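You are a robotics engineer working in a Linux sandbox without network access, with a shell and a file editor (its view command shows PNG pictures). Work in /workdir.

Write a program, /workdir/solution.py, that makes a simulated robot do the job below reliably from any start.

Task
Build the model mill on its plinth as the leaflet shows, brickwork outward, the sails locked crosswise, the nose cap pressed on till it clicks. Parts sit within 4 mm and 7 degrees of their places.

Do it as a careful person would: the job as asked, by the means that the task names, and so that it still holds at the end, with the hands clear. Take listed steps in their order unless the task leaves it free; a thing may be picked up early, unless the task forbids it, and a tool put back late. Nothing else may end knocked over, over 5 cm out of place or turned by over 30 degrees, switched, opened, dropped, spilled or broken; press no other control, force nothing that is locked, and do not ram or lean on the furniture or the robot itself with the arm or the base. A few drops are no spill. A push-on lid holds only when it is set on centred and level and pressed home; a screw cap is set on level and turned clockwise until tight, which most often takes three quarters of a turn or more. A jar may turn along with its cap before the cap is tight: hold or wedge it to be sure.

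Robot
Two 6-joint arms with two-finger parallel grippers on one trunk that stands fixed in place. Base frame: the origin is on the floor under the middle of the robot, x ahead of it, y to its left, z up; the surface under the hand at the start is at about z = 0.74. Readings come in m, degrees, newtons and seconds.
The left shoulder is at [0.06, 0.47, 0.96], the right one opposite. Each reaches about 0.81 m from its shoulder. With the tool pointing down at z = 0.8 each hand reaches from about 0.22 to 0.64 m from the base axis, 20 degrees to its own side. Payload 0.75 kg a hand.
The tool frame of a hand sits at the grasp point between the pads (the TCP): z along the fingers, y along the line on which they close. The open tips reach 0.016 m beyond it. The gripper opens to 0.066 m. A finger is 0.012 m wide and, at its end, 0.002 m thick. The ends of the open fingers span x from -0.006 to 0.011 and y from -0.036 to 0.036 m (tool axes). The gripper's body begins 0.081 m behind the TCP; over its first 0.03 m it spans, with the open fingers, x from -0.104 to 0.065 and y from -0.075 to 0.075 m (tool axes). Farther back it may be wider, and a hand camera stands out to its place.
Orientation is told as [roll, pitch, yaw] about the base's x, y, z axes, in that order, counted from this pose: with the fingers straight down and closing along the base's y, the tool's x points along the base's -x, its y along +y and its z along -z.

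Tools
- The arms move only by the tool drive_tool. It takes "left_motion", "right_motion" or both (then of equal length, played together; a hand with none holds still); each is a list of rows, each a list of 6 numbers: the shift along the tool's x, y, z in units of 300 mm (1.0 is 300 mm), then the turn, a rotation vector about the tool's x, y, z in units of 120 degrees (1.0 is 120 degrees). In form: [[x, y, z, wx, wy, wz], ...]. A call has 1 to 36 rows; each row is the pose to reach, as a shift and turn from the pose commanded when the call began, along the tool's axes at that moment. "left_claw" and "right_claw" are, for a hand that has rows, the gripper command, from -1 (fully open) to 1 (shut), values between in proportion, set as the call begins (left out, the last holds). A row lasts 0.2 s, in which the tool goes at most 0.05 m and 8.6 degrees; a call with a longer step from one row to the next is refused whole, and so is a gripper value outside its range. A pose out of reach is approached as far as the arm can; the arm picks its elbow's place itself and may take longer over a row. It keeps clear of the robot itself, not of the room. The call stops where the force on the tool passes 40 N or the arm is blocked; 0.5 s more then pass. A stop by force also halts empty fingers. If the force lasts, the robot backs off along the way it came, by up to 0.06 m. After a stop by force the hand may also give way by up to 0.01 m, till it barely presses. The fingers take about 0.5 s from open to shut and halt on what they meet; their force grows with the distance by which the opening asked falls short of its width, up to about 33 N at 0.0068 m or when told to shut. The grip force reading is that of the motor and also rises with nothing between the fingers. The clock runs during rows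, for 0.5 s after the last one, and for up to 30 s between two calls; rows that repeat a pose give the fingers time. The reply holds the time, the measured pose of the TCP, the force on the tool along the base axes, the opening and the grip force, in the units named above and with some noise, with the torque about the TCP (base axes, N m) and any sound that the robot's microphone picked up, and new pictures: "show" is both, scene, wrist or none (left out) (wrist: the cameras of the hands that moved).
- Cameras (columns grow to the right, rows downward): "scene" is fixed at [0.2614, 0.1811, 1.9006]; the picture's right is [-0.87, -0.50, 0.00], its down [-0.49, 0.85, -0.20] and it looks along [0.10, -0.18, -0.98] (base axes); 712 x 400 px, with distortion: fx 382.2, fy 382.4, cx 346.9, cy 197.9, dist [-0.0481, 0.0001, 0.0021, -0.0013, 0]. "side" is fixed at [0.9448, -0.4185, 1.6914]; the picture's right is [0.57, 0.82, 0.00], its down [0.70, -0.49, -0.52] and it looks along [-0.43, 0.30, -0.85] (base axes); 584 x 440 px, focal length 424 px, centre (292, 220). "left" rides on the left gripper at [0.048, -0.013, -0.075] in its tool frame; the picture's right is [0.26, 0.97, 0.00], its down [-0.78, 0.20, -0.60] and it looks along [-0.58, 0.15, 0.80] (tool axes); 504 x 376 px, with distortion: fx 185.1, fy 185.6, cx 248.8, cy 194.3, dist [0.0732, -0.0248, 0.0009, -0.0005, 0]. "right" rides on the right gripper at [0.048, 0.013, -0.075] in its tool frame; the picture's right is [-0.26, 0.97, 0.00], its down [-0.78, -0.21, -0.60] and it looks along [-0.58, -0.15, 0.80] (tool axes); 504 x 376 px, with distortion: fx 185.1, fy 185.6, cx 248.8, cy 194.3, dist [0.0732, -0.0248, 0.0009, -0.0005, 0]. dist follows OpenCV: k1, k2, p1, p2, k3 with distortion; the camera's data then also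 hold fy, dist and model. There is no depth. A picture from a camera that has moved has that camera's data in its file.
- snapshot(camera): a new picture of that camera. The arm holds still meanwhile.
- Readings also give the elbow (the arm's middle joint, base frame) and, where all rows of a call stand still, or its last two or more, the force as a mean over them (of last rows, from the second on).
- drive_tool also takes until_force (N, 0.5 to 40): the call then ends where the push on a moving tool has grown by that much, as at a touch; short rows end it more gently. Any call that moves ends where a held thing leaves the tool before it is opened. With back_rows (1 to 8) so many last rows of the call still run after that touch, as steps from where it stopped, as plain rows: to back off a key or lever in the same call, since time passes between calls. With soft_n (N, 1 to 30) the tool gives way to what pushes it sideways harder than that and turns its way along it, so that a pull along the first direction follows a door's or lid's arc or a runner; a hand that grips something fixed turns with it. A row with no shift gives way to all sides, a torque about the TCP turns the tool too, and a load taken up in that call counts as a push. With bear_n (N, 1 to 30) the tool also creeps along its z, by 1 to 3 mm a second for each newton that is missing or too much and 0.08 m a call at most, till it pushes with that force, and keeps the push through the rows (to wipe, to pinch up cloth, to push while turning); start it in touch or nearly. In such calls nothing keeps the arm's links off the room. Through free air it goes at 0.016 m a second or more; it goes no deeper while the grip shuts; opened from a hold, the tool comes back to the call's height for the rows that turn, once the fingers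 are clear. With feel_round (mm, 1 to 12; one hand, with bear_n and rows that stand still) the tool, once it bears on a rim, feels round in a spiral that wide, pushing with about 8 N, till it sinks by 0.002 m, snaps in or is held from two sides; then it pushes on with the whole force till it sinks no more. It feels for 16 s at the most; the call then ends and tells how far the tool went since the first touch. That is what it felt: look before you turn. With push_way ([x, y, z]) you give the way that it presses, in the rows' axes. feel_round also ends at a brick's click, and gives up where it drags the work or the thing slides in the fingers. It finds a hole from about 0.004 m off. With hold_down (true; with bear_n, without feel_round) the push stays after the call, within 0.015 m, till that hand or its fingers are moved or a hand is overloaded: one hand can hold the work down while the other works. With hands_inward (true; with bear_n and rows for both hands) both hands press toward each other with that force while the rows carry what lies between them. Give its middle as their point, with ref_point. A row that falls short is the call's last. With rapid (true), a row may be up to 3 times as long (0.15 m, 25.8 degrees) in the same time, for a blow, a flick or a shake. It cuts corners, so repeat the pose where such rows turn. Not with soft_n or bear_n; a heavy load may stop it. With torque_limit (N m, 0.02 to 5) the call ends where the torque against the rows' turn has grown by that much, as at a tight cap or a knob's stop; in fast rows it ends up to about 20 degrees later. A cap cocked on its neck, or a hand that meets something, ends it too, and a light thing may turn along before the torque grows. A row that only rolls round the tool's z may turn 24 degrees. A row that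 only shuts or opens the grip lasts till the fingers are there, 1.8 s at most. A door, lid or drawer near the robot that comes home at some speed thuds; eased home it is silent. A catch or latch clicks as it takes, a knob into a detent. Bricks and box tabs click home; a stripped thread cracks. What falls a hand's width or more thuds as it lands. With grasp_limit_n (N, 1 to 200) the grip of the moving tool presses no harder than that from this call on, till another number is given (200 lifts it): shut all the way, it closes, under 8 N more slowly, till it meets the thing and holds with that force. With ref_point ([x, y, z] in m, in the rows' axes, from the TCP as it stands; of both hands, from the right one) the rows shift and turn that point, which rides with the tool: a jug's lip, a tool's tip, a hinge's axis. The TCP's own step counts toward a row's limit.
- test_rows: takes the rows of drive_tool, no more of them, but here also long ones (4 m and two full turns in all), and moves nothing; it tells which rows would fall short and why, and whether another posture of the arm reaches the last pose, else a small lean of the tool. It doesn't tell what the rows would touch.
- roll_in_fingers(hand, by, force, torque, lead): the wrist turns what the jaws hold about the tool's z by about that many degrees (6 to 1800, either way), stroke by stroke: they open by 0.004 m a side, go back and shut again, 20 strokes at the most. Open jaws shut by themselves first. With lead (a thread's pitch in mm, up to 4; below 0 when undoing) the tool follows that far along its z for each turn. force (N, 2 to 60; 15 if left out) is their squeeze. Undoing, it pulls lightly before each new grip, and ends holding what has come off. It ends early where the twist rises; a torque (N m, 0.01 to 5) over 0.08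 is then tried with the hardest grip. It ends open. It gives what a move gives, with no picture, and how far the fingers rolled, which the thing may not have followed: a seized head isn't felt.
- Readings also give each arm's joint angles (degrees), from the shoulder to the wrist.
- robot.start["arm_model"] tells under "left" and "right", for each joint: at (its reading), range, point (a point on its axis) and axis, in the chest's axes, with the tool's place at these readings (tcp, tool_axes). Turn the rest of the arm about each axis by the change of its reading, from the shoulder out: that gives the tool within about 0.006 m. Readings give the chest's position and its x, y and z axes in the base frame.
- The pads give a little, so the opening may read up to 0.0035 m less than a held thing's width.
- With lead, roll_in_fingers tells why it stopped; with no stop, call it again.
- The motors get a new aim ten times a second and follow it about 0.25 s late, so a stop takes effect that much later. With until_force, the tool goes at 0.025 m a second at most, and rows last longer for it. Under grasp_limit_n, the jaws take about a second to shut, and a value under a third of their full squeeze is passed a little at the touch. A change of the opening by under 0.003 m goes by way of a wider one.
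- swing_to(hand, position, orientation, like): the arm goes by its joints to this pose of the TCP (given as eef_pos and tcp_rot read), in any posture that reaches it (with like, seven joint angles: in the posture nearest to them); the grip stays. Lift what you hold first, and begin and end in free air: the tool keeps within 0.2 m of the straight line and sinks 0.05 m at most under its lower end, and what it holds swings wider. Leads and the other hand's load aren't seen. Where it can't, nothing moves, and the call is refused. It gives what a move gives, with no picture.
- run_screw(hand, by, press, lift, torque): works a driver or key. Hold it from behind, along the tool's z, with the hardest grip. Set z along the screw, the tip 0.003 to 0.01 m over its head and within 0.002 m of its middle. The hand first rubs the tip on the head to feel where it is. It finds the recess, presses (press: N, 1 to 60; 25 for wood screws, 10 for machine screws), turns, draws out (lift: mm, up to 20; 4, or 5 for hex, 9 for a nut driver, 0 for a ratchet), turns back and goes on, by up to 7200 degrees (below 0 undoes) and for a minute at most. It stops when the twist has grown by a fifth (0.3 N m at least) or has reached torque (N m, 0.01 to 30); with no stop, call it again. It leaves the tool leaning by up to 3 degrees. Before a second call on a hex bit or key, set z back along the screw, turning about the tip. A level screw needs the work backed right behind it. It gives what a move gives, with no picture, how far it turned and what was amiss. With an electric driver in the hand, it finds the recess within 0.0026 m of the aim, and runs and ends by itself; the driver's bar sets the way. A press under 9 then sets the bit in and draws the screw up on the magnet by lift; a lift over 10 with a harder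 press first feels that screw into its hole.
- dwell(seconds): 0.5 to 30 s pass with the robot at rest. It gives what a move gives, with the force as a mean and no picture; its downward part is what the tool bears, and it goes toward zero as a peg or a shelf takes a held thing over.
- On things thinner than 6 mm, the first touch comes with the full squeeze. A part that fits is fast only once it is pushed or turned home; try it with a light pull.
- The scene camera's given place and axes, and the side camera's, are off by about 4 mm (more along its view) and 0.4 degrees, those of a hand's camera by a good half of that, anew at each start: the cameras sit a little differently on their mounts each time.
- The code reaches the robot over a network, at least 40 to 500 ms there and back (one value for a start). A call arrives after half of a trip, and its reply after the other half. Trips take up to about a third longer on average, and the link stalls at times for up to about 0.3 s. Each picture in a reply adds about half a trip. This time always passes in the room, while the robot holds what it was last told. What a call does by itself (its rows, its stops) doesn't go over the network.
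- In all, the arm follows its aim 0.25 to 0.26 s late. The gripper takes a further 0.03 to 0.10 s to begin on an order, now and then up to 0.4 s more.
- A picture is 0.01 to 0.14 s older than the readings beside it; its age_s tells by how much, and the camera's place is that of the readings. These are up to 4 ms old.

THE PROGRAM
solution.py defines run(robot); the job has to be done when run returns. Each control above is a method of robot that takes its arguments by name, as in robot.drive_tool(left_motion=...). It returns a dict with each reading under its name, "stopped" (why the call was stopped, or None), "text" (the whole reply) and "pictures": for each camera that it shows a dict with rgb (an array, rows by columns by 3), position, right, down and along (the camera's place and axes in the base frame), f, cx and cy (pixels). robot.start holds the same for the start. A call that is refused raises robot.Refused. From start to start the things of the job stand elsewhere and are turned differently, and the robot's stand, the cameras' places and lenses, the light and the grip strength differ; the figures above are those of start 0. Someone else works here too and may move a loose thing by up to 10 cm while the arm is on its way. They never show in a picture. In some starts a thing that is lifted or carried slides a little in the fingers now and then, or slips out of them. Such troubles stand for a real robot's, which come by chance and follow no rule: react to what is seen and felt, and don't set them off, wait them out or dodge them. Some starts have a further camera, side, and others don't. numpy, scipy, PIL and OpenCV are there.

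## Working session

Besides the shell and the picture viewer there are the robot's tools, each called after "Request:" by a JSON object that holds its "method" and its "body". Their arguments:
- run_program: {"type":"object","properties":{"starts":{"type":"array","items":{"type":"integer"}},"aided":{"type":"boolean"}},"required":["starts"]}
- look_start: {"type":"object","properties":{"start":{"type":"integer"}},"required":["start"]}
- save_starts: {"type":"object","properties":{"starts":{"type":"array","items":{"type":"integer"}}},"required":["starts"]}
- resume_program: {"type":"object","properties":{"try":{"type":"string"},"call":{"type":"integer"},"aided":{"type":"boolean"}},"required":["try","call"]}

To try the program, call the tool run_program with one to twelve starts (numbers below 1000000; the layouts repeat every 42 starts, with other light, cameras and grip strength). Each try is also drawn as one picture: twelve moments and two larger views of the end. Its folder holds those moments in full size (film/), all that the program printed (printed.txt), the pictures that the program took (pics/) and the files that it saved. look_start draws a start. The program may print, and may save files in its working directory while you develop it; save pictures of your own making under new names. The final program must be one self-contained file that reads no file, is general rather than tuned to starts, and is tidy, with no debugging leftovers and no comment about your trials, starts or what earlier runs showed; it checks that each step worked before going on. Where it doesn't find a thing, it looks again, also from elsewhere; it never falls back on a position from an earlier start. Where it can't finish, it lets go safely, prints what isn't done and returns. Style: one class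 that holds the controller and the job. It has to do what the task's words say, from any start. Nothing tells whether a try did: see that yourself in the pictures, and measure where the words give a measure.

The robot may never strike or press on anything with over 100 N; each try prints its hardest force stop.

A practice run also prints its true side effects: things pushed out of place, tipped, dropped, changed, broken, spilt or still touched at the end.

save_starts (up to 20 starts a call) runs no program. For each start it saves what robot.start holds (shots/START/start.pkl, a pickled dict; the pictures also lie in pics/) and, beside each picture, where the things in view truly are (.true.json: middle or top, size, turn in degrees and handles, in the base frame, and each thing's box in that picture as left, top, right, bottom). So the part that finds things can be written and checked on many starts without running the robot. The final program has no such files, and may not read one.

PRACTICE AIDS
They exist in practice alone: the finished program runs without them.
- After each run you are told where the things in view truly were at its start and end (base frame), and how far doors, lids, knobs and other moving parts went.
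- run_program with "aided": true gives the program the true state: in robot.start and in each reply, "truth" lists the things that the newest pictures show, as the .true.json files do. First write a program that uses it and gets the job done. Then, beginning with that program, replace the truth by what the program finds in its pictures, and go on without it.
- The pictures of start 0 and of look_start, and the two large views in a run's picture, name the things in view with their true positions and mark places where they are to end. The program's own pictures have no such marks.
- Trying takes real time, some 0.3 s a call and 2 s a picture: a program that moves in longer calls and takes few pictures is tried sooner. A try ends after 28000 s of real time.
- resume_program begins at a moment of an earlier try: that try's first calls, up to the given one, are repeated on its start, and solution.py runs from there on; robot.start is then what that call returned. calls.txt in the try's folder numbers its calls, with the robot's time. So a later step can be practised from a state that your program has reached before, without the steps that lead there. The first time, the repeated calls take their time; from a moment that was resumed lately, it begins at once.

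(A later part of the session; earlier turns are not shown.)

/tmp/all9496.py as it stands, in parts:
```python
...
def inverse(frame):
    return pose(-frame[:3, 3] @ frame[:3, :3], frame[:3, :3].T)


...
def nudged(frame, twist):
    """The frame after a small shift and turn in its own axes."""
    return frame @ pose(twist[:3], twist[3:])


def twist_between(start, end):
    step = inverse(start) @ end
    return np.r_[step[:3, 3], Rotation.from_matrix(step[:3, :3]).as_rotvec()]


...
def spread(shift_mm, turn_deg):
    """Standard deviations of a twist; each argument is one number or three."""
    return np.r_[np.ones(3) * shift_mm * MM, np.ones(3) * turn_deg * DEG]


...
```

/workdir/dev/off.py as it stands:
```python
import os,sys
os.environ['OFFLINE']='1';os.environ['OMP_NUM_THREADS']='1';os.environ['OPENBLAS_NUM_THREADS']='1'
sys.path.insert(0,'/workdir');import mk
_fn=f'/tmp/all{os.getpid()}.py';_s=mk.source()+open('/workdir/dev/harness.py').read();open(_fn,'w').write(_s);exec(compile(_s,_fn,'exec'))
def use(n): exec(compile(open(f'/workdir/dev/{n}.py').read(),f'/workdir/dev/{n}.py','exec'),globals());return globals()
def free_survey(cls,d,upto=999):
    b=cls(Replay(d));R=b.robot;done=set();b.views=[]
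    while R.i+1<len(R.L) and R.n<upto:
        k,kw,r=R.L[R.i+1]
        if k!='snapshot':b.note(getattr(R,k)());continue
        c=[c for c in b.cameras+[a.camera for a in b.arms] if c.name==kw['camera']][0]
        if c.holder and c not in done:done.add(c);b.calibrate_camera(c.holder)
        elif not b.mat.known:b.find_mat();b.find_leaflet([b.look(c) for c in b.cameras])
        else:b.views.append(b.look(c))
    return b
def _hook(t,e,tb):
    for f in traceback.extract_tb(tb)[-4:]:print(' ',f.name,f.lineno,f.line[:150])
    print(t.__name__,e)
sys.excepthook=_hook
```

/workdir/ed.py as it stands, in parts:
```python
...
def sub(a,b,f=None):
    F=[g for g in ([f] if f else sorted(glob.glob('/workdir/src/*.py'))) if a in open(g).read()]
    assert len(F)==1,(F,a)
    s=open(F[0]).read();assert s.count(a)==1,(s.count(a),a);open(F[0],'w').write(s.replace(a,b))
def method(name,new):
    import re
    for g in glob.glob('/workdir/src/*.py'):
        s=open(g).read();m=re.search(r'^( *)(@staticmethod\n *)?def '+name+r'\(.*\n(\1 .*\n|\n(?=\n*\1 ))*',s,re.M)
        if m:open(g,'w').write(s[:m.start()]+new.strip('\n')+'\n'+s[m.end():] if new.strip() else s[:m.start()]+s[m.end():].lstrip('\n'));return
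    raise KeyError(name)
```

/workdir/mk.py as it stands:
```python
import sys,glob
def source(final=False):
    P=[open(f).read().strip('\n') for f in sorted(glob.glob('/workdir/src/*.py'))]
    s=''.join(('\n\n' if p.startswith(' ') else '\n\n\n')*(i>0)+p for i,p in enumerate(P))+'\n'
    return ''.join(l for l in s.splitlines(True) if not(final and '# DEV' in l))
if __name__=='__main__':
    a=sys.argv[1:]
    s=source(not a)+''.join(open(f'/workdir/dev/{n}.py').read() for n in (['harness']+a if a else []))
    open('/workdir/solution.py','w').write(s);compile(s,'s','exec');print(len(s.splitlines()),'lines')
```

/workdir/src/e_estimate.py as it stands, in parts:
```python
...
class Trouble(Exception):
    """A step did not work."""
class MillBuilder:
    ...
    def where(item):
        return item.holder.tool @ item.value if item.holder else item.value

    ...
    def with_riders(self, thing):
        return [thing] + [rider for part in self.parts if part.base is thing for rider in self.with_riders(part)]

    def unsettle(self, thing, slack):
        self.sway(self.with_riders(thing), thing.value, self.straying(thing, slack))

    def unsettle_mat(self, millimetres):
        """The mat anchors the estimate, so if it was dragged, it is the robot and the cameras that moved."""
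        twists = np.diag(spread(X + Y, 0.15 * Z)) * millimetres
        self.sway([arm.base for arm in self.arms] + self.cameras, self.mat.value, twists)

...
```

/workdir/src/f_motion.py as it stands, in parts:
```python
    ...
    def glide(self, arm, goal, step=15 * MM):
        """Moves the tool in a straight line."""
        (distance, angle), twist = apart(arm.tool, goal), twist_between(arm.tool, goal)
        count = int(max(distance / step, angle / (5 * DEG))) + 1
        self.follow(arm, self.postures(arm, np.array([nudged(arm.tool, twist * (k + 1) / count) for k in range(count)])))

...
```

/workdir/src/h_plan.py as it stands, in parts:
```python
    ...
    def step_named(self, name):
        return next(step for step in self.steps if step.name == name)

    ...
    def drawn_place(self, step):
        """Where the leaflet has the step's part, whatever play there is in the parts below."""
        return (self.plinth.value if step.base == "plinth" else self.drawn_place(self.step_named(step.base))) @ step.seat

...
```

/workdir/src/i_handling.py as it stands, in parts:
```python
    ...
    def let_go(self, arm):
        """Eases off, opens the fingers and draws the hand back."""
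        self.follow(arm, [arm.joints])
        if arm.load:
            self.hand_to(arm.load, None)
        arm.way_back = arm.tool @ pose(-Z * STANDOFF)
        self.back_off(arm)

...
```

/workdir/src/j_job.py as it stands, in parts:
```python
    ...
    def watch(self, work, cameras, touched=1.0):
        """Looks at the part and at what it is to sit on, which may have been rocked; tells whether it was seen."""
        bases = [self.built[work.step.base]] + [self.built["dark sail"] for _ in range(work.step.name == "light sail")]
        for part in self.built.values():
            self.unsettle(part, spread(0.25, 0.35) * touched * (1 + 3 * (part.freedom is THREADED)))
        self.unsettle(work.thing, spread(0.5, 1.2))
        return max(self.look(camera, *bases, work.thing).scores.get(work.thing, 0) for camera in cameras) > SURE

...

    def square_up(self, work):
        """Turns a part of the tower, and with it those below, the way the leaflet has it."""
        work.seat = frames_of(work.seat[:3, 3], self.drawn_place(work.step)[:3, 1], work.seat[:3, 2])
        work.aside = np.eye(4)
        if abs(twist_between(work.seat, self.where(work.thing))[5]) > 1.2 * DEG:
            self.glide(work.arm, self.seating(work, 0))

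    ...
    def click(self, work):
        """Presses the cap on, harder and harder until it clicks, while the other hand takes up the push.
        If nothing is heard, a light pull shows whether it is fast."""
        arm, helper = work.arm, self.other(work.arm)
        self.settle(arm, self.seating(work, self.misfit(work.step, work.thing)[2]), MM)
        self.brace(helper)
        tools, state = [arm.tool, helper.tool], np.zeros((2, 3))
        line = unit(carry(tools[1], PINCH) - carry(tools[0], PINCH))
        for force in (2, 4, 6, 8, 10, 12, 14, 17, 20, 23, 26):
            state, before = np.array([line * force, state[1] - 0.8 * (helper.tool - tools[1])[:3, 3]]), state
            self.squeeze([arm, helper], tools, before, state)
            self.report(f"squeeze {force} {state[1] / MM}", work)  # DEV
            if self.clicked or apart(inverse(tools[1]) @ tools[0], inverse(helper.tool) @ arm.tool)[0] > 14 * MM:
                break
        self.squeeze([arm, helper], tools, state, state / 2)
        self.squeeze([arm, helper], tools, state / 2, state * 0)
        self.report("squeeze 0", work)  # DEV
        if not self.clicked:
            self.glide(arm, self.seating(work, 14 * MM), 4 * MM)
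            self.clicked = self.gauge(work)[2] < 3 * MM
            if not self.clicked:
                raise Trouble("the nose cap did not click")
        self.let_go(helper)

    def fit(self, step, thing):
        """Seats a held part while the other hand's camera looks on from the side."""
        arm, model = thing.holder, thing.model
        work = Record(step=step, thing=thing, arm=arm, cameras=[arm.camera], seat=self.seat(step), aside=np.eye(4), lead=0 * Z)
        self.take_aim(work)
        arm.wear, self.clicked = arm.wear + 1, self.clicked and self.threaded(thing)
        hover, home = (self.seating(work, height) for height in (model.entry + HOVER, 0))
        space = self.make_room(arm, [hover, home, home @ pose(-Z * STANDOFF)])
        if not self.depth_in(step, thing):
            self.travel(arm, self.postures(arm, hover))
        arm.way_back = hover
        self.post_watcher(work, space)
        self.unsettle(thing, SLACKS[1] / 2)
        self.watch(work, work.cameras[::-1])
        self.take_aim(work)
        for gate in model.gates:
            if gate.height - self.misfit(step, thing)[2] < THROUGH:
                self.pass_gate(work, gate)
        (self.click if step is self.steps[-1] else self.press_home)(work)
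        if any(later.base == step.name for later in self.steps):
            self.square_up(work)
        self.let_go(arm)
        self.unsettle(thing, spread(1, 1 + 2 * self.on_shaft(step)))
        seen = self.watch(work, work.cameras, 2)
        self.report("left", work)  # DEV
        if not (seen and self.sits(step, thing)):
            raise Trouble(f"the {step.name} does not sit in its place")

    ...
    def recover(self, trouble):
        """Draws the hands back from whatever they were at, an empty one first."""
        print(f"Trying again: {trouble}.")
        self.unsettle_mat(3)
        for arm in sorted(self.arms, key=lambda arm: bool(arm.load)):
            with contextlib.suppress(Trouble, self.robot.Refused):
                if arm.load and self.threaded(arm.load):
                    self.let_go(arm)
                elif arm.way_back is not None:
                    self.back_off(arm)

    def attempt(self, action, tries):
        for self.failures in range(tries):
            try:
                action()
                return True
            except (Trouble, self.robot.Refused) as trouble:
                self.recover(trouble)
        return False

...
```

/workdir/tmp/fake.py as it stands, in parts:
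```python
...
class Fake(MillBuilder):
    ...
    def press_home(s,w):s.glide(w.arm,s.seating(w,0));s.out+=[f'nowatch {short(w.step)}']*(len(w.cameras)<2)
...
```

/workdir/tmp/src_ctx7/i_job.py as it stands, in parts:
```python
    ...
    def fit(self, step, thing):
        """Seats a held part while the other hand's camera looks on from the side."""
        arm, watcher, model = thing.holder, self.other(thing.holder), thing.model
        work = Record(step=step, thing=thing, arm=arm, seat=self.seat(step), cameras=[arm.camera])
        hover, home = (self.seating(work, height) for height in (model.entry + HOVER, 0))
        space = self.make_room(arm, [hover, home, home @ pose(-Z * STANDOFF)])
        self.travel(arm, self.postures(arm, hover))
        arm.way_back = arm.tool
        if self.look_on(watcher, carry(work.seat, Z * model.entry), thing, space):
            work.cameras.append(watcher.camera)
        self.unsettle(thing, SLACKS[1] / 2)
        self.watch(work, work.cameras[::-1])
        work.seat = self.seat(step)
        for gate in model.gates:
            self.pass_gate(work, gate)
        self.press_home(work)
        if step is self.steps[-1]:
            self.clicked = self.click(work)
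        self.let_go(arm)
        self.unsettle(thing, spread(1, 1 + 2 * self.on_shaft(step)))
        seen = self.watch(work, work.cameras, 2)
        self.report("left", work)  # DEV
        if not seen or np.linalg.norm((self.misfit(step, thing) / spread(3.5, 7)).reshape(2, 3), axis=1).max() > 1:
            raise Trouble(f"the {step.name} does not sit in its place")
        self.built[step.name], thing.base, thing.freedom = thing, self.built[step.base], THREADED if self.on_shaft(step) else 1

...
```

```bash
cd /workdir; cat dev/harness.py; tail -c 1500 runs/021_start45/printed.txt; tail -5 runs/021_start45/calls.txt | cut -c1-200
```

```text
import pickle,time,os,sys,gzip,resource,traceback
np.set_printoptions(precision=2,suppress=True,linewidth=170)
cv2.setNumThreads(1)
LOGF=None
def log(*a):
    global LOGF
    if LOGF is None: LOGF=sys.stdout if os.environ.get('OFFLINE') else open('log.txt','w',buffering=1)
    print(*a,file=LOGF)
def mmdeg(t): return (t/spread(1,1)).round(1)
class Rec:
    def __init__(s,r):
        s.r=r;s.start=r.start;s.Refused=r.Refused;s.n=0;s.t=0;s.truth={};s.f=open('calls.pkl','wb');s.save('start',{},r.start)
    def save(s,k,kw,r):
        if isinstance(r,dict):
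            s.t=r.get('time',s.t);r=dict(r);r['pictures']={c:{**p,'rgb':cv2.imencode('.png',np.asarray(p['rgb'],np.uint8),[cv2.IMWRITE_PNG_COMPRESSION,1])[1]} for c,p in (r.get('pictures') or {}).items()}
            for l in r.get('text','').split('\n'):
                if any(w in l for w in('sound','click','thud','heard')): log('   SOUND',s.n,l)
        pickle.dump((k,kw,r),s.f);s.f.flush()
    def __getattr__(s,k):
        def call(**kw):
            try:r=getattr(s.r,k)(**kw)
            except s.Refused as e:s.save(k,kw,str(e));log('REFUSED',k,e);raise
            s.n+=1;s.save(k,kw,r);return r
        return call
def load_calls(d):
    L=[];f=open(d+'/calls.pkl','rb')
    while True:
        try:L.append(pickle.load(f))
        except Exception:return L
def unpack(r): return {**r,'pictures':{c:{**p,'rgb':cv2.imdecode(p['rgb'],1)} for c,p in r['pictures'].items()}}
class Diverged(BaseException):pass
class Replay:
    class Refused(Exception):pass
    def __init__(s,d,n=0):
        s.L=[c for c in load_calls(d)];s.start=unpack(s.L[0][2]);s.n=n;s.t=0
        s.i=[i for i,c in enumerate(s.L) if isinstance(c[2],dict)][n]
    def __getattr__(s,k):
        def call(**kw):
            s.i+=1
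            if s.i>=len(s.L):raise Diverged('end')
            k0,kw0,r=s.L[s.i]
            if k0!=k or kw0.get('camera')!=kw.get('camera'):raise Diverged(f'call {s.n+1}: {k} {kw.get("camera")} vs {k0} {kw0.get("camera")}')
            if isinstance(r,str):raise s.Refused(r)
            s.n+=1;s.t=r.get('time',s.t);return unpack(r)
        return call
class Pk(pickle.Pickler):
    def persistent_id(s,o):
        if o is Record:return 'Record'
        if isinstance(o,Record) and id(o) in s.models:return s.models[id(o)]
def model_table(b):
    T={t.name:t.model for t in(b.mat,b.plinth,b.leaflet)};T.update({s.name:s.model for s in b.steps});T.update(f0=b.fingers[0],f1=b.fingers[1]);return T
def save_state(b,fn,**more):
    with open(fn,'wb') as f:
        p=Pk(f,2);p.models={id(m):n for n,m in model_table(b).items()};p.dump({**{k:v for k,v in vars(b).items() if k not in('robot','steps','views')},**more})
def load_state(b,fn):
    T=model_table(b);T['Record']=Record;u=pickle.Unpickler(open(fn,'rb'));u.persistent_load=lambda k:T[k];vars(b).update(u.load())
def slim(v): return Record(**{**vars(v),'image':None,'distances':None,'tints':{}})
def overlay(b,v,sc=2,only=None,crop=None):
    o=cv2.resize((255*(v.rgb[...,::-1]/255)**.75).astype(np.uint8),None,fx=sc,fy=sc,interpolation=cv2.INTER_CUBIC)
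    for t in b.things() if only is None else only:
        _,f,bl=b.sight(v,b.where(t),t);e=visible_edges(v,t.model,f,bl,2000)
        for p,ol in zip(e.pixels,e.outline):cv2.circle(o,tuple(np.rint(((p+.5)*sc-.5)*16).astype(int).tolist()),12,(255,0,255) if ol else (255,255,0),-1,cv2.LINE_AA,4)
    if crop is not None:
        c=project(v,carry(inverse(v.pose),crop[0]));w,h=crop[1:];x,y=np.clip(c-[w,h],0,v.size-[2*w,2*h]);o=o[int(y*sc):int(y*sc)+int(2*h*sc),int(x*sc):int(x*sc)+int(2*w*sc)]
    return o
def montage(I,cols,out):
    h=max(i.shape[0] for i in I);w=max(i.shape[1] for i in I);O=np.zeros((h*((len(I)+cols-1)//cols),w*cols,3),np.uint8)
    for k,i in enumerate(I):O[k//cols*h:k//cols*h+i.shape[0],k%cols*w:k%cols*w+i.shape[1]]=i
    cv2.imwrite(out,O)
def short(t): return ''.join(w[:4] for w in t.name.replace('window ','').split())
The mill is built.
1378 1977.3 s snapshot
1379 1980.9 s drive_tool
1380 1983.3 s drive_tool
1381 1986.1 s drive_tool
1382 1987.7 s drive_tool
```

```bash
cd /workdir; cp -r src tmp/src_ctx9; cat ed.py; cat > tmp/edit5.py <<'EOF'
import sys; sys.path.insert(0,'/workdir')
from ed import *
method('square_up','''    def square_up(self, arm, step, thing):
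        """Turns and shifts a part of the tower, within its play, toward where the leaflet has it."""
        frame, start, most = self.where(thing), arm.tool, spread(1.5 * (X + Y), 15 * Z)
        twist = np.clip(twist_between(frame, self.drawn_place(step)), -most, most)
        if np.abs(twist / spread(1.4, 1.2)).max() > 1:
            self.glide(arm, nudged(frame, twist) @ inverse(frame) @ start)
        for part in self.with_riders(thing) if not thing.holder else ():
            part.value = arm.tool @ inverse(start) @ part.value
''')
sub('''                raise Trouble("the nose cap did not click")
        self.let_go(helper)
''','''                raise Trouble("the nose cap did not click")
        self.let_go(arm)
        self.watch(work, work.cameras[:1], 2)
        self.square_up(helper, self.step_named("head"), self.built["head"])
        self.let_go(helper)
''')
sub('''        (self.click if step is self.steps[-1] else self.press_home)(work)
        if any(later.base == step.name for later in self.steps):
            self.square_up(work)
        self.let_go(arm)
''','''        if step is self.steps[-1]:
            self.click(work)
        else:
            self.press_home(work)
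            if any(later.base == step.name for later in self.steps):
                self.square_up(arm, step, thing)
            self.let_go(arm)
''')
sub('''            except (Trouble, self.robot.Refused) as trouble:''','''            except (Trouble, self.robot.Refused, ValueError, cv2.error) as trouble:''')
sub('''        self.unsettle_mat(3)
''','''        self.unsettle_mat(3)
        for part in self.built.values():
            self.unsettle(part, spread(0.4, 0.8))
''')
EOF
python3 tmp/edit5.py; python3 mk.py devcls exp_full; (time python3 tmp/smoke.py sv31) 2>&1 | tail -12 | cut -c1-200
```

```text
import glob
def sub(a,b,f=None):
    F=[g for g in ([f] if f else sorted(glob.glob('/workdir/src/*.py'))) if a in open(g).read()]
    assert len(F)==1,(F,a)
    s=open(F[0]).read();assert s.count(a)==1,(s.count(a),a);open(F[0],'w').write(s.replace(a,b))
def method(name,new):
    import re
    for g in glob.glob('/workdir/src/*.py'):
        s=open(g).read();m=re.search(r'^( *)(@staticmethod\n *)?def '+name+r'\(.*\n(\1 .*\n|\n(?=\n*\1 ))*',s,re.M)
        if m:open(g,'w').write(s[:m.start()]+new.strip('\n')+'\n'+s[m.end():] if new.strip() else s[:m.start()]+s[m.end():].lstrip('\n'));return
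    raise KeyError(name)
2460 lines
[516 t1638 c40]   lined [-0.1 0.1 13.0 0.0 0.0 -0.0]
[517 t1642 c40]   saw [-0.0 0.9 3.5 0.0 0.0 -0.0] v0 [-0.0 0.9 3.5] base [0.0 0.0 0.0 0.0 0.0 0.0]
[522 t1657 c41]  braced cost 5.1 gap 53.0 [31.8 36.7 82.2 83.3 53.6 68.8]
[523 t1661 c41]   squeeze 2 [0. 0. 0.] [2.7 6.4 -6.4 1.1 -0.1 0.5] brace [-10.4 8.2 -0.0] F [0.1 -0.7 -0.5] [0.1 0.9 -0.4]
[525 t1670 c41]   squeeze 0 [-0.1 0.9 3.5 0.0 0.0 -0.0] brace [-0.0 -0.0 -0.0] F [0.1 -0.7 -0.5] [0.1 0.9 -0.4]
[531 t1681 c41]   left [-0.1 0.9 3.5 0.0 0.0 -0.0] base [-0.0 0.0 -0.0 -0.0 0.0 0.0]
[531 t1681 c41] DONE nose cap [-3.6 1.0 3.7 -0.0 0.0 -0.0]
The mill is built.

real	0m41.011s
user	0m39.610s
sys	0m1.352s
```

Request:
{"method": "run_program", "body": {"starts": [88,89,92,93,99,100,101,104,107,110,113,117]}}

```text
start 88: the program ran to its end; ended at 1781 s after 1054 calls; force stops 0; side effects: none; picture: runs/022_start88/film.png
truly, at the start (base frame, m): door wall middle [0.37, 0.365, 0.782], turned -30.0 degrees; window wall middle [0.37, 0.265, 0.782], turned -30.0 degrees; window wall middle [0.37, 0.315, 0.782], turned -30.0 degrees; window wall middle [0.37, 0.415, 0.782], turned -30.0 degrees; doorstep block middle [0.394, 0.574, 0.752], turned -90.0 degrees; gallery deck middle [0.568, 0.471, 0.768], turned -165.0 degrees; gallery railing middle [0.38, -0.155, 0.768], turned 0.0 degrees; gallery railing middle [0.38, -0.2, 0.768], turned 0.0 degrees; gallery railing middle [0.38, -0.245, 0.768], turned 0.0 degrees; gallery railing middle [0.38, -0.29, 0.768], turned 0.0 degrees; wide storey middle [0.59, 0.26, 0.778], turned -90.0 degrees; medium storey middle [0.357, -0.088, 0.778], turned -176.0 degrees; narrow storey middle [0.456,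 0.26, 0.778], turned 116.0 degrees; mill head middle [0.509, -0.05, 0.767], turned -90.0 degrees; mill roof middle [0.61, 0.16, 0.771], turned 0.0 degrees; mill fantail middle [0.61, 0.055, 0.775], turned -90.0 degrees
truly, at the end (base frame, m): door wall middle [0.446, 0.095, 0.786], turned -90.0 degrees; window wall middle [0.485, 0.056, 0.786], turned 0.0 degrees; window wall middle [0.524, 0.095, 0.786], turned 90.0 degrees; window wall middle [0.485, 0.134, 0.786], turned -180.0 degrees; doorstep block middle [0.427, 0.095, 0.768], turned -90.0 degrees; gallery deck middle [0.486, 0.095, 0.826], turned 90.0 degrees; gallery railing middle [0.486, 0.154, 0.833], turned 0.0 degrees; gallery railing middle [0.544, 0.095, 0.833], turned -90.0 degrees; gallery railing middle [0.486, 0.036, 0.833], turned 180.0 degrees; gallery railing middle [0.427, 0.095, 0.833], turned -90.0 degrees; wide storey middle [0.486, 0.095, 0.852], turned 180.0 degrees; medium storey middle [0.486, 0.095, 0.889], turned -90.0 degrees; narrow storey middle [0.486, 0.095, 0.926], turned 0.0 degrees; mill head middle [0.48, 0.095, 0.952], turned -90.0 degrees; mill roof middle [0.486, 0.095, 0.976], turned 90.0 degrees; mill fantail middle [0.54, 0.095, 0.972], turned -180.0 degrees
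The mill is built.

start 89: the program ran to its end; ended at 1656 s after 1080 calls; force stops 0; side effects: none; picture: runs/022_start89/film.png
truly, at the start (base frame, m): door wall middle [0.32, 0.265, 0.782], turned -30.0 degrees; window wall middle [0.32, 0.165, 0.782], turned -30.0 degrees; window wall middle [0.32, 0.215, 0.782], turned -30.0 degrees; window wall middle [0.32, 0.315, 0.782], turned -30.0 degrees; doorstep block middle [0.377, 0.442, 0.752], turned -31.0 degrees; gallery deck middle [0.542, 0.376, 0.768], turned -48.0 degrees; gallery railing middle [0.33, -0.255, 0.768], turned 0.0 degrees; gallery railing middle [0.33, -0.3, 0.768], turned 0.0 degrees; gallery railing middle [0.33, -0.345, 0.768], turned 0.0 degrees; gallery railing middle [0.33, -0.39, 0.768], turned 0.0 degrees; wide storey middle [0.552, 0.172, 0.778], turned -132.0 degrees; medium storey middle [0.281, -0.454, 0.773], turned 117.0 degrees; narrow storey middle [0.408, 0.18, 0.778], turned -157.0 degrees; mill head middle [0.459, -0.15, 0.767], turned -90.0 degrees; mill roof middle [0.56, 0.06, 0.771], turned 0.0 degrees; mill fantail middle [0.56, -0.045, 0.775], turned -90.0 degrees
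truly, at the end (base frame, m): door wall middle [0.396, -0.005, 0.786], turned -90.0 degrees; window wall middle [0.435, -0.044, 0.786], turned 0.0 degrees; window wall middle [0.435, 0.034, 0.786], turned 180.0 degrees; window wall middle [0.475, -0.005, 0.787], turned 90.0 degrees; doorstep block middle [0.377, -0.004, 0.768], turned -90.0 degrees; gallery deck middle [0.438, -0.005, 0.826], turned 180.0 degrees; gallery railing middle [0.437, 0.054, 0.833], turned -180.0 degrees; gallery railing middle [0.379, -0.005, 0.833], turned -90.0 degrees; gallery railing middle [0.438, -0.064, 0.833], turned 180.0 degrees; gallery railing middle [0.496, -0.005, 0.833], turned -90.0 degrees; wide storey middle [0.438, -0.005, 0.853], turned 180.0 degrees; medium storey middle [0.438, -0.006, 0.89], turned 0.0 degrees; narrow storey middle [0.438, -0.006, 0.926], turned 0.0 degrees; mill head middle [0.431, -0.006, 0.952], turned -90.0 degrees; mill roof middle [0.437, -0.006, 0.976], turned 89.0 degrees; mill fantail middle [0.492, -0.007, 0.973], turned 180.0 degrees
The mill is built.

start 92: the program ran to its end; ended at 1834 s after 1055 calls; force stops 0; side effects: none; picture: runs/022_start92/film.png
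truly, at the start (base frame, m): door wall middle [0.32, 0.265, 0.782], turned -30.0 degrees; window wall middle [0.32, 0.165, 0.782], turned -30.0 degrees; window wall middle [0.32, 0.215, 0.782], turned -30.0 degrees; window wall middle [0.32, 0.315, 0.782], turned -30.0 degrees; doorstep block middle [0.387, 0.442, 0.754], turned -12.0 degrees; gallery deck middle [0.548, 0.372, 0.768], turned 93.0 degrees; gallery railing middle [0.33, -0.255, 0.768], turned 0.0 degrees; gallery railing middle [0.33, -0.3, 0.768], turned 0.0 degrees; gallery railing middle [0.33, -0.345, 0.768], turned 0.0 degrees; gallery railing middle [0.33, -0.39, 0.768], turned 0.0 degrees; wide storey middle [0.499, 0.237, 0.778], turned -4.0 degrees; medium storey middle [0.284, -0.078, 0.778], turned -1.0 degrees; narrow storey middle [0.397, 0.353, 0.778], turned -63.0 degrees; mill head middle [0.459, -0.15, 0.767], turned -90.0 degrees; mill roof middle [0.327, -0.162, 0.77], turned -45.0 degrees; mill fantail middle [0.56, -0.045, 0.775], turned -90.0 degrees
truly, at the end (base frame, m): door wall middle [0.396, -0.005, 0.786], turned -90.0 degrees; window wall middle [0.435, -0.044, 0.786], turned 0.0 degrees; window wall middle [0.435, 0.034, 0.786], turned -180.0 degrees; window wall middle [0.474, -0.005, 0.786], turned 90.0 degrees; doorstep block middle [0.377, -0.005, 0.768], turned -90.0 degrees; gallery deck middle [0.436, -0.005, 0.826], turned 90.0 degrees; gallery railing middle [0.377, -0.004, 0.833], turned 90.0 degrees; gallery railing middle [0.436, -0.064, 0.833], turned 0.0 degrees; gallery railing middle [0.436, 0.054, 0.833], turned -180.0 degrees; gallery railing middle [0.495, -0.005, 0.833], turned -90.0 degrees; wide storey middle [0.436, -0.005, 0.852],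 turned -91.0 degrees; medium storey middle [0.436, -0.004, 0.889], turned 179.0 degrees; narrow storey middle [0.435, -0.004, 0.926], turned 179.0 degrees; mill head middle [0.429, -0.004, 0.952], turned -91.0 degrees; mill roof middle [0.435, -0.004, 0.976], turned -91.0 degrees; mill fantail middle [0.489, -0.005, 0.973], turned 180.0 degrees
The mill is built.

start 93: the program ran to its end; ended at 1861 s after 1191 calls; force stops 0; side effects: none; picture: runs/022_start93/film.png
truly, at the start (base frame, m): door wall middle [0.32, 0.265, 0.782], turned -30.0 degrees; window wall middle [0.32, 0.165, 0.782], turned -30.0 degrees; window wall middle [0.32, 0.215, 0.782], turned -30.0 degrees; window wall middle [0.32, 0.315, 0.782], turned -30.0 degrees; doorstep block middle [0.393, 0.355, 0.763], turned -13.0 degrees; gallery deck middle [0.561, 0.372, 0.768], turned 84.0 degrees; gallery railing middle [0.33, -0.255, 0.768], turned 0.0 degrees; gallery railing middle [0.33, -0.3, 0.768], turned 0.0 degrees; gallery railing middle [0.33, -0.345, 0.768], turned 0.0 degrees; gallery railing middle [0.33, -0.39, 0.768], turned 0.0 degrees; wide storey middle [0.536, 0.134, 0.778], turned -166.0 degrees; medium storey middle [0.319, -0.123, 0.778], turned -173.0 degrees; narrow storey middle [0.447, 0.184, 0.778], turned -112.0 degrees; mill head middle [0.459, -0.15, 0.767], turned -90.0 degrees; mill roof middle [0.56, 0.06, 0.771], turned 0.0 degrees; mill fantail middle [0.56, -0.045, 0.775], turned -90.0 degrees
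truly, at the end (base frame, m): window wall middle [0.435, -0.044, 0.786], turned 0.0 degrees; doorstep block middle [0.377, -0.005, 0.768], turned -90.0 degrees; gallery deck middle [0.435, -0.004, 0.826], turned 90.0 degrees; gallery railing middle [0.435, 0.055, 0.833], turned -180.0 degrees; gallery railing middle [0.376, -0.004, 0.833], turned 91.0 degrees; gallery railing middle [0.436, -0.063, 0.833], turned 0.0 degrees; gallery railing middle [0.494, -0.004, 0.833], turned -90.0 degrees; wide storey middle [0.436, -0.004, 0.852], turned 91.0 degrees; medium storey middle [0.436, -0.004, 0.889], turned -179.0 degrees; narrow storey middle [0.436, -0.005, 0.926], turned 91.0 degrees; mill head middle [0.429, -0.005, 0.952], turned -90.0 degrees; mill roof middle [0.436, -0.005, 0.976], turned 90.0 degrees; mill fantail middle [0.49, -0.005, 0.972], turned -180.0 degrees; thrust bead middle [0.402, -0.005, 0.957], turned 90.0 degrees; brown sail stock middle [0.385, -0.005, 0.957], turned 89.0 degrees; pale sail stock middle [0.372, -0.005, 0.957], turned -92.0 degrees
The mill is built.

start 99: the program ran to its end; ended at 1952 s after 1061 calls; force stops 0; side effects: none; picture: runs/022_start99/film.png
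truly, at the start (base frame, m): door wall middle [0.37, 0.265, 0.782], turned -30.0 degrees; window wall middle [0.37, 0.165, 0.782], turned -30.0 degrees; window wall middle [0.37, 0.215, 0.782], turned -30.0 degrees; window wall middle [0.37, 0.315, 0.782], turned -30.0 degrees; doorstep block middle [0.445, 0.317, 0.763], turned 126.0 degrees; gallery deck middle [0.55, 0.295, 0.768], turned -90.0 degrees; gallery railing middle [0.38, -0.255, 0.768], turned 0.0 degrees; gallery railing middle [0.38, -0.3, 0.768], turned 0.0 degrees; gallery railing middle [0.38, -0.345, 0.768], turned 0.0 degrees; gallery railing middle [0.38, -0.39, 0.768], turned 0.0 degrees; wide storey middle [0.465, 0.414, 0.778], turned -86.0 degrees; medium storey middle [0.323, -0.159, 0.778], turned 140.0 degrees; narrow storey middle [0.367, 0.062, 0.778], turned 164.0 degrees; mill head middle [0.509, -0.15, 0.767], turned -90.0 degrees; mill roof middle [0.597, 0.16, 0.77], turned -30.0 degrees; mill fantail middle [0.61, -0.045, 0.775], turned -90.0 degrees
truly, at the end (base frame, m): door wall middle [0.446, -0.005, 0.786], turned -90.0 degrees; window wall middle [0.485, -0.044, 0.786], turned 0.0 degrees; window wall middle [0.485, 0.034, 0.786], turned 180.0 degrees; window wall middle [0.524, -0.005, 0.786], turned 90.0 degrees; doorstep block middle [0.427, -0.005, 0.768], turned -90.0 degrees; gallery deck middle [0.485, -0.005, 0.826], turned 180.0 degrees; gallery railing middle [0.544, -0.005, 0.833], turned 90.0 degrees; gallery railing middle [0.485, 0.054, 0.833], turned 0.0 degrees; gallery railing middle [0.426, -0.004, 0.833], turned -90.0 degrees; gallery railing middle [0.485, -0.064, 0.833], turned 180.0 degrees; wide storey middle [0.485, -0.005, 0.852], turned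 90.0 degrees; medium storey middle [0.485, -0.005, 0.889], turned -91.0 degrees; narrow storey middle [0.486, -0.004, 0.926], turned -90.0 degrees; mill head middle [0.479, -0.004, 0.952], turned -90.0 degrees; mill roof middle [0.486, -0.004, 0.976], turned -90.0 degrees; mill fantail middle [0.539, -0.004, 0.972], turned 180.0 degrees
The mill is built.

start 100: the program ran to its end; ended at 2033 s after 1077 calls; force stops 0; side effects: none; picture: runs/022_start100/film.png
truly, at the start (base frame, m): door wall middle [0.37, 0.265, 0.782], turned -30.0 degrees; window wall middle [0.37, 0.165, 0.782], turned -30.0 degrees; window wall middle [0.37, 0.215, 0.782], turned -30.0 degrees; window wall middle [0.37, 0.315, 0.782], turned -30.0 degrees; doorstep block middle [0.451, 0.362, 0.763], turned -46.0 degrees; gallery deck middle [0.569, 0.311, 0.768], turned -178.0 degrees; gallery railing middle [0.38, -0.255, 0.768], turned 0.0 degrees; gallery railing middle [0.38, -0.3, 0.768], turned 0.0 degrees; gallery railing middle [0.38, -0.345, 0.768], turned 0.0 degrees; gallery railing middle [0.38, -0.39, 0.768], turned 0.0 degrees; wide storey middle [0.59, 0.16, 0.778], turned -90.0 degrees; medium storey middle [0.308, -0.16, 0.778], turned 108.0 degrees; narrow storey middle [0.456, 0.447, 0.767], turned 178.0 degrees; mill head middle [0.509, -0.15, 0.767], turned -90.0 degrees; mill roof middle [0.61, 0.06, 0.771], turned 0.0 degrees; mill fantail middle [0.61, -0.045, 0.775], turned -90.0 degrees
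truly, at the end (base frame, m): door wall middle [0.443, -0.004, 0.786], turned -89.0 degrees; window wall middle [0.483, -0.043, 0.786], turned 1.0 degrees; window wall middle [0.482, 0.035, 0.786], turned -179.0 degrees; window wall middle [0.522, -0.003, 0.787], turned 91.0 degrees; doorstep block middle [0.425, -0.005, 0.768], turned -89.0 degrees; gallery deck middle [0.484, -0.004, 0.826], turned -179.0 degrees; gallery railing middle [0.543, -0.003, 0.833], turned 91.0 degrees; gallery railing middle [0.425, -0.004, 0.833], turned -89.0 degrees; gallery railing middle [0.485, -0.063, 0.833], turned -180.0 degrees; gallery railing middle [0.484, 0.055, 0.833], turned -179.0 degrees; wide storey middle [0.484, -0.004, 0.852], turned 180.0 degrees; medium storey middle [0.484, -0.004, 0.889], turned -91.0 degrees; narrow storey middle [0.485, -0.003, 0.926], turned -1.0 degrees; mill head middle [0.478, -0.003, 0.952], turned -91.0 degrees; mill roof middle [0.484, -0.003, 0.976], turned 89.0 degrees; mill fantail middle [0.538, -0.004, 0.973], turned 179.0 degrees
The mill is built.

start 101: the program ran to its end; ended at 1871 s after 1235 calls; force stops 0; side effects: none; picture: runs/022_start101/film.png
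truly, at the start (base frame, m): door wall middle [0.32, 0.265, 0.782], turned -30.0 degrees; window wall middle [0.32, 0.165, 0.782], turned -30.0 degrees; window wall middle [0.32, 0.215, 0.782], turned -30.0 degrees; window wall middle [0.32, 0.315, 0.782], turned -30.0 degrees; doorstep block middle [0.315, 0.102, 0.763], turned -149.0 degrees; gallery deck middle [0.461, 0.425, 0.766], turned -63.0 degrees; gallery railing middle [0.33, -0.255, 0.768], turned 0.0 degrees; gallery railing middle [0.33, -0.3, 0.768], turned 0.0 degrees; gallery railing middle [0.33, -0.345, 0.768], turned 0.0 degrees; gallery railing middle [0.33, -0.39, 0.768], turned 0.0 degrees; wide storey middle [0.439, 0.265, 0.778], turned -152.0 degrees; medium storey middle [0.285, -0.207, 0.778], turned -108.0 degrees; narrow storey middle [0.442, 0.123, 0.778], turned -143.0 degrees; mill head middle [0.459, -0.15, 0.767], turned -90.0 degrees; mill roof middle [0.56, 0.06, 0.771], turned 0.0 degrees; mill fantail middle [0.56, -0.045, 0.775], turned -90.0 degrees
truly, at the end (base frame, m): window wall middle [0.435, -0.044, 0.786], turned 0.0 degrees; window wall middle [0.435, 0.034, 0.786], turned -180.0 degrees; window wall middle [0.474, -0.005, 0.786], turned 90.0 degrees; doorstep block middle [0.377, -0.005, 0.768], turned -90.0 degrees; gallery deck middle [0.436, -0.005, 0.826], turned 90.0 degrees; gallery railing middle [0.377, -0.005, 0.833], turned -90.0 degrees; gallery railing middle [0.436, -0.063, 0.833], turned -180.0 degrees; gallery railing middle [0.436, 0.055, 0.833], turned -180.0 degrees; gallery railing middle [0.495, -0.004, 0.833], turned -90.0 degrees; wide storey middle [0.436, -0.005, 0.853], turned 0.0 degrees; medium storey middle [0.436, -0.004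, 0.89], turned 90.0 degrees; narrow storey middle [0.436, -0.004, 0.927], turned -90.0 degrees; mill head middle [0.429, -0.004, 0.952], turned -90.0 degrees; mill roof middle [0.436, -0.004, 0.977], turned 90.0 degrees; mill fantail middle [0.489, -0.004, 0.972], turned 180.0 degrees; thrust bead middle [0.402, -0.004, 0.958], turned 89.0 degrees
The mill is built.

start 104: the program ran to its end; ended at 2178 s after 1134 calls; force stops 0; side effects: none; picture: runs/022_start104/film.png
truly, at the start (base frame, m): door wall middle [0.42, 0.265, 0.782], turned -30.0 degrees; window wall middle [0.42, 0.165, 0.782], turned -30.0 degrees; window wall middle [0.42, 0.215, 0.782], turned -30.0 degrees; window wall middle [0.42, 0.315, 0.782], turned -30.0 degrees; doorstep block middle [0.378, 0.373, 0.763], turned -15.0 degrees; gallery deck middle [0.633, 0.313, 0.768], turned 75.0 degrees; gallery railing middle [0.43, -0.255, 0.768], turned 0.0 degrees; gallery railing middle [0.43, -0.3, 0.768], turned 0.0 degrees; gallery railing middle [0.43, -0.345, 0.768], turned 0.0 degrees; gallery railing middle [0.43, -0.39, 0.768], turned 0.0 degrees; wide storey middle [0.548, 0.13, 0.778], turned 151.0 degrees; medium storey middle [0.361, -0.452, 0.773], turned -67.0 degrees; narrow storey middle [0.398, 0.013, 0.778], turned 118.0 degrees; mill head middle [0.559, -0.15, 0.767], turned -90.0 degrees; mill roof middle [0.66, 0.06, 0.771], turned 0.0 degrees; mill fantail middle [0.66, -0.045, 0.775], turned -90.0 degrees
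truly, at the end (base frame, m): door wall middle [0.496, -0.005, 0.786], turned -90.0 degrees; window wall middle [0.535, -0.045, 0.786], turned 0.0 degrees; window wall middle [0.535, 0.034, 0.786], turned -180.0 degrees; window wall middle [0.574, -0.006, 0.786], turned 90.0 degrees; doorstep block middle [0.477, -0.006, 0.768], turned -90.0 degrees; gallery deck middle [0.535, -0.005, 0.826], turned -90.0 degrees; gallery railing middle [0.477, -0.005, 0.833], turned -90.0 degrees; gallery railing middle [0.536, -0.064, 0.833], turned -180.0 degrees; gallery railing middle [0.536, 0.054, 0.833], turned 0.0 degrees; gallery railing middle [0.594, -0.005, 0.833], turned -90.0 degrees; wide storey middle [0.536, -0.005, 0.852], turned -180.0 degrees; medium storey middle [0.536, -0.005, 0.889], turned -180.0 degrees; narrow storey middle [0.536, -0.005, 0.926], turned -180.0 degrees; mill head middle [0.529, -0.005, 0.952], turned -90.0 degrees; mill roof middle [0.535, -0.005, 0.976], turned -90.0 degrees; mill fantail middle [0.589, -0.005, 0.972], turned -180.0 degrees
The mill is built.

start 107: the program ran to its end; ended at 1758 s after 1013 calls; force stops 0; side effects: none; picture: runs/022_start107/film.png
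truly, at the start (base frame, m): door wall middle [0.37, 0.265, 0.782], turned -30.0 degrees; window wall middle [0.37, 0.165, 0.782], turned -30.0 degrees; window wall middle [0.37, 0.215, 0.782], turned -30.0 degrees; window wall middle [0.37, 0.315, 0.782], turned -30.0 degrees; doorstep block middle [0.388, 0.46, 0.752], turned -143.0 degrees; gallery deck middle [0.524, 0.292, 0.768], turned -67.0 degrees; gallery railing middle [0.38, -0.255, 0.768], turned 0.0 degrees; gallery railing middle [0.38, -0.3, 0.768], turned 0.0 degrees; gallery railing middle [0.38, -0.345, 0.768], turned 0.0 degrees; gallery railing middle [0.38, -0.39, 0.768], turned 0.0 degrees; wide storey middle [0.59, 0.16, 0.778], turned -90.0 degrees; medium storey middle [0.324, -0.037, 0.778], turned 105.0 degrees; narrow storey middle [0.459, 0.142, 0.778], turned -43.0 degrees; mill head middle [0.509, -0.15, 0.767], turned -90.0 degrees; mill roof middle [0.61, 0.06, 0.771], turned 0.0 degrees; mill fantail middle [0.61, -0.045, 0.775], turned -90.0 degrees
truly, at the end (base frame, m): door wall middle [0.446, -0.005, 0.786], turned -90.0 degrees; window wall middle [0.485, -0.044, 0.786], turned 0.0 degrees; window wall middle [0.485, 0.034, 0.786], turned 180.0 degrees; window wall middle [0.524, -0.005, 0.786], turned 90.0 degrees; doorstep block middle [0.427, -0.004, 0.768], turned -90.0 degrees; gallery deck middle [0.486, -0.005, 0.826], turned -90.0 degrees; gallery railing middle [0.545, -0.005, 0.833], turned -90.0 degrees; gallery railing middle [0.486, 0.054, 0.833], turned 180.0 degrees; gallery railing middle [0.427, -0.005, 0.833], turned -90.0 degrees; gallery railing middle [0.486, -0.064, 0.833], turned 180.0 degrees; wide storey middle [0.485, -0.004, 0.852], turned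 179.0 degrees; medium storey middle [0.485, -0.005, 0.889], turned 179.0 degrees; narrow storey middle [0.485, -0.005, 0.926], turned 90.0 degrees; mill head middle [0.478, -0.005, 0.952], turned -90.0 degrees; mill roof middle [0.484, -0.005, 0.976], turned 89.0 degrees; mill fantail middle [0.538, -0.005, 0.972], turned 180.0 degrees
The mill is built.

start 110: the program ran to its end; ended at 1411 s after 836 calls; force stops 0; side effects: none; picture: runs/022_start110/film.png
truly, at the start (base frame, m): door wall middle [0.42, 0.265, 0.782], turned -30.0 degrees; window wall middle [0.42, 0.165, 0.782], turned -30.0 degrees; window wall middle [0.42, 0.215, 0.782], turned -30.0 degrees; window wall middle [0.42, 0.315, 0.782], turned -30.0 degrees; doorstep block middle [0.363, 0.443, 0.752], turned 51.0 degrees; gallery deck middle [0.645, 0.314, 0.768], turned 98.0 degrees; gallery railing middle [0.43, -0.255, 0.768], turned 0.0 degrees; gallery railing middle [0.43, -0.3, 0.768], turned 0.0 degrees; gallery railing middle [0.43, -0.345, 0.768], turned 0.0 degrees; gallery railing middle [0.43, -0.39, 0.768], turned 0.0 degrees; wide storey middle [0.616, 0.159, 0.778], turned 89.0 degrees; medium storey middle [0.485, -0.211, 0.778], turned 175.0 degrees; narrow storey middle [0.405, -0.065, 0.778], turned 81.0 degrees; mill head middle [0.559, -0.15, 0.767], turned -90.0 degrees; mill roof middle [0.66, 0.06, 0.771], turned 0.0 degrees; mill fantail middle [0.66, -0.045, 0.775], turned -90.0 degrees
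truly, at the end (base frame, m): doorstep block middle [0.477, -0.005, 0.768], turned -90.0 degrees; gallery deck middle [0.536, -0.005, 0.826], turned 89.0 degrees; gallery railing middle [0.476, -0.005, 0.833], turned 89.0 degrees; gallery railing middle [0.535, -0.064, 0.833], turned 179.0 degrees; gallery railing middle [0.536, 0.054, 0.833], turned -1.0 degrees; gallery railing middle [0.595, -0.006, 0.833], turned -91.0 degrees; wide storey middle [0.535, -0.005, 0.852], turned 89.0 degrees; medium storey middle [0.535, -0.005, 0.889], turned 90.0 degrees; narrow storey middle [0.535, -0.005, 0.926], turned 0.0 degrees; mill head middle [0.528, -0.005, 0.952], turned -90.0 degrees; mill roof middle [0.483, 0.363, 0.77], turned -32.0 degrees; mill fantail middle [0.667, -0.042, 0.764], turned -155.0 degrees; thrust bead middle [0.366, 0.152, 0.757], turned 165.0 degrees; brown sail stock middle [0.713, -0.326, 0.751], turned -147.0 degrees; pale sail stock middle [0.555, -0.31, 0.773], turned -90.0 degrees; nose cap middle [0.371, 0.045, 0.76], turned -78.0 degrees
Not done: fantail, roof, ring, dark sail, light sail, nose cap.

start 113: the program ran to its end; ended at 943 s after 550 calls; force stops 0; side effects: tm steps is still touched; picture: runs/022_start113/film.png
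truly, at the start (base frame, m): door wall middle [0.42, 0.265, 0.782], turned -30.0 degrees; window wall middle [0.42, 0.165, 0.782], turned -30.0 degrees; window wall middle [0.42, 0.215, 0.782], turned -30.0 degrees; window wall middle [0.42, 0.315, 0.782], turned -30.0 degrees; doorstep block middle [0.433, 0.111, 0.763], turned -6.0 degrees; gallery deck middle [0.636, 0.359, 0.768], turned -137.0 degrees; gallery railing middle [0.43, -0.255, 0.768], turned 0.0 degrees; gallery railing middle [0.43, -0.3, 0.768], turned 0.0 degrees; gallery railing middle [0.43, -0.345, 0.768], turned 0.0 degrees; gallery railing middle [0.43, -0.39, 0.768], turned 0.0 degrees; wide storey middle [0.64, 0.16, 0.778], turned -90.0 degrees; medium storey middle [0.385, -0.126, 0.778], turned 103.0 degrees; narrow storey middle [0.37, 0.032, 0.778], turned 6.0 degrees; mill head middle [0.559, -0.15, 0.767], turned -90.0 degrees; mill roof middle [0.66, 0.06, 0.771], turned 0.0 degrees; mill fantail middle [0.66, -0.045, 0.775], turned -90.0 degrees
truly, at the end (base frame, m): door wall middle [0.496, -0.005, 0.786], turned -90.0 degrees; window wall middle [0.535, -0.044, 0.786], turned 0.0 degrees; window wall middle [0.534, 0.034, 0.786], turned -180.0 degrees; window wall middle [0.574, -0.005, 0.786], turned 90.0 degrees; doorstep block middle [0.288, -0.36, 1.016], turned -163.0 degrees; gallery deck middle [0.636, 0.359, 0.768], turned -137.0 degrees; gallery railing middle [0.43, -0.255, 0.768], turned 0.0 degrees; gallery railing middle [0.43, -0.3, 0.768], turned 0.0 degrees; gallery railing middle [0.43, -0.345, 0.768], turned 0.0 degrees; gallery railing middle [0.43, -0.39, 0.768], turned 0.0 degrees; wide storey middle [0.64, 0.16, 0.778], turned -90.0 degrees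; medium storey middle [0.385, -0.126, 0.778], turned 103.0 degrees; narrow storey middle [0.37, 0.032, 0.778], turned 6.0 degrees; mill head middle [0.559, -0.15, 0.767], turned -90.0 degrees; mill roof middle [0.512, 0.316, 0.77], turned -17.0 degrees; mill fantail middle [0.66, -0.045, 0.775], turned -90.0 degrees
Not done: doorstep, deck, back railing, left railing, right railing, front railing, wide storey, medium storey, narrow storey, head, fantail, roof, ring, dark sail, light sail, nose cap.

start 117: the program ran to its end; ended at 2100 s after 1075 calls; force stops 0; side effects: none; picture: runs/022_start117/film.png
truly, at the start (base frame, m): door wall middle [0.42, 0.365, 0.782], turned -30.0 degrees; window wall middle [0.42, 0.265, 0.782], turned -30.0 degrees; window wall middle [0.42, 0.315, 0.782], turned -30.0 degrees; window wall middle [0.42, 0.415, 0.782], turned -30.0 degrees; doorstep block middle [0.343, 0.469, 0.752], turned 2.0 degrees; gallery deck middle [0.655, 0.45, 0.768], turned 37.0 degrees; gallery railing middle [0.43, -0.155, 0.768], turned 0.0 degrees; gallery railing middle [0.43, -0.2, 0.768], turned 0.0 degrees; gallery railing middle [0.43, -0.245, 0.768], turned 0.0 degrees; gallery railing middle [0.43, -0.29, 0.768], turned 0.0 degrees; wide storey middle [0.513, 0.539, 0.774], turned -99.0 degrees; medium storey middle [0.392, -0.035, 0.778], turned -49.0 degrees; narrow storey middle [0.529, 0.279, 0.778], turned -35.0 degrees; mill head middle [0.559, -0.05, 0.767], turned -90.0 degrees; mill roof middle [0.66, 0.16, 0.771], turned 0.0 degrees; mill fantail middle [0.66, 0.055, 0.775], turned -90.0 degrees
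truly, at the end (base frame, m): door wall middle [0.496, 0.095, 0.786], turned -90.0 degrees; window wall middle [0.574, 0.095, 0.786], turned 90.0 degrees; window wall middle [0.535, 0.134, 0.786], turned 180.0 degrees; window wall middle [0.535, 0.056, 0.786], turned 0.0 degrees; doorstep block middle [0.477, 0.095, 0.768], turned -90.0 degrees; gallery deck middle [0.536, 0.095, 0.826], turned 90.0 degrees; gallery railing middle [0.536, 0.036, 0.833], turned 0.0 degrees; gallery railing middle [0.595, 0.095, 0.833], turned -90.0 degrees; gallery railing middle [0.477, 0.096, 0.833], turned 90.0 degrees; gallery railing middle [0.536, 0.154, 0.833], turned 0.0 degrees; wide storey middle [0.536, 0.095, 0.852], turned -180.0 degrees; medium storey middle [0.536, 0.095, 0.889], turned -90.0 degrees; narrow storey middle [0.536, 0.095, 0.926], turned 90.0 degrees; mill head middle [0.529, 0.095, 0.952], turned -90.0 degrees; mill roof middle [0.535, 0.095, 0.976], turned 90.0 degrees; mill fantail middle [0.589, 0.094, 0.972], turned 0.0 degrees
The mill is built.
```

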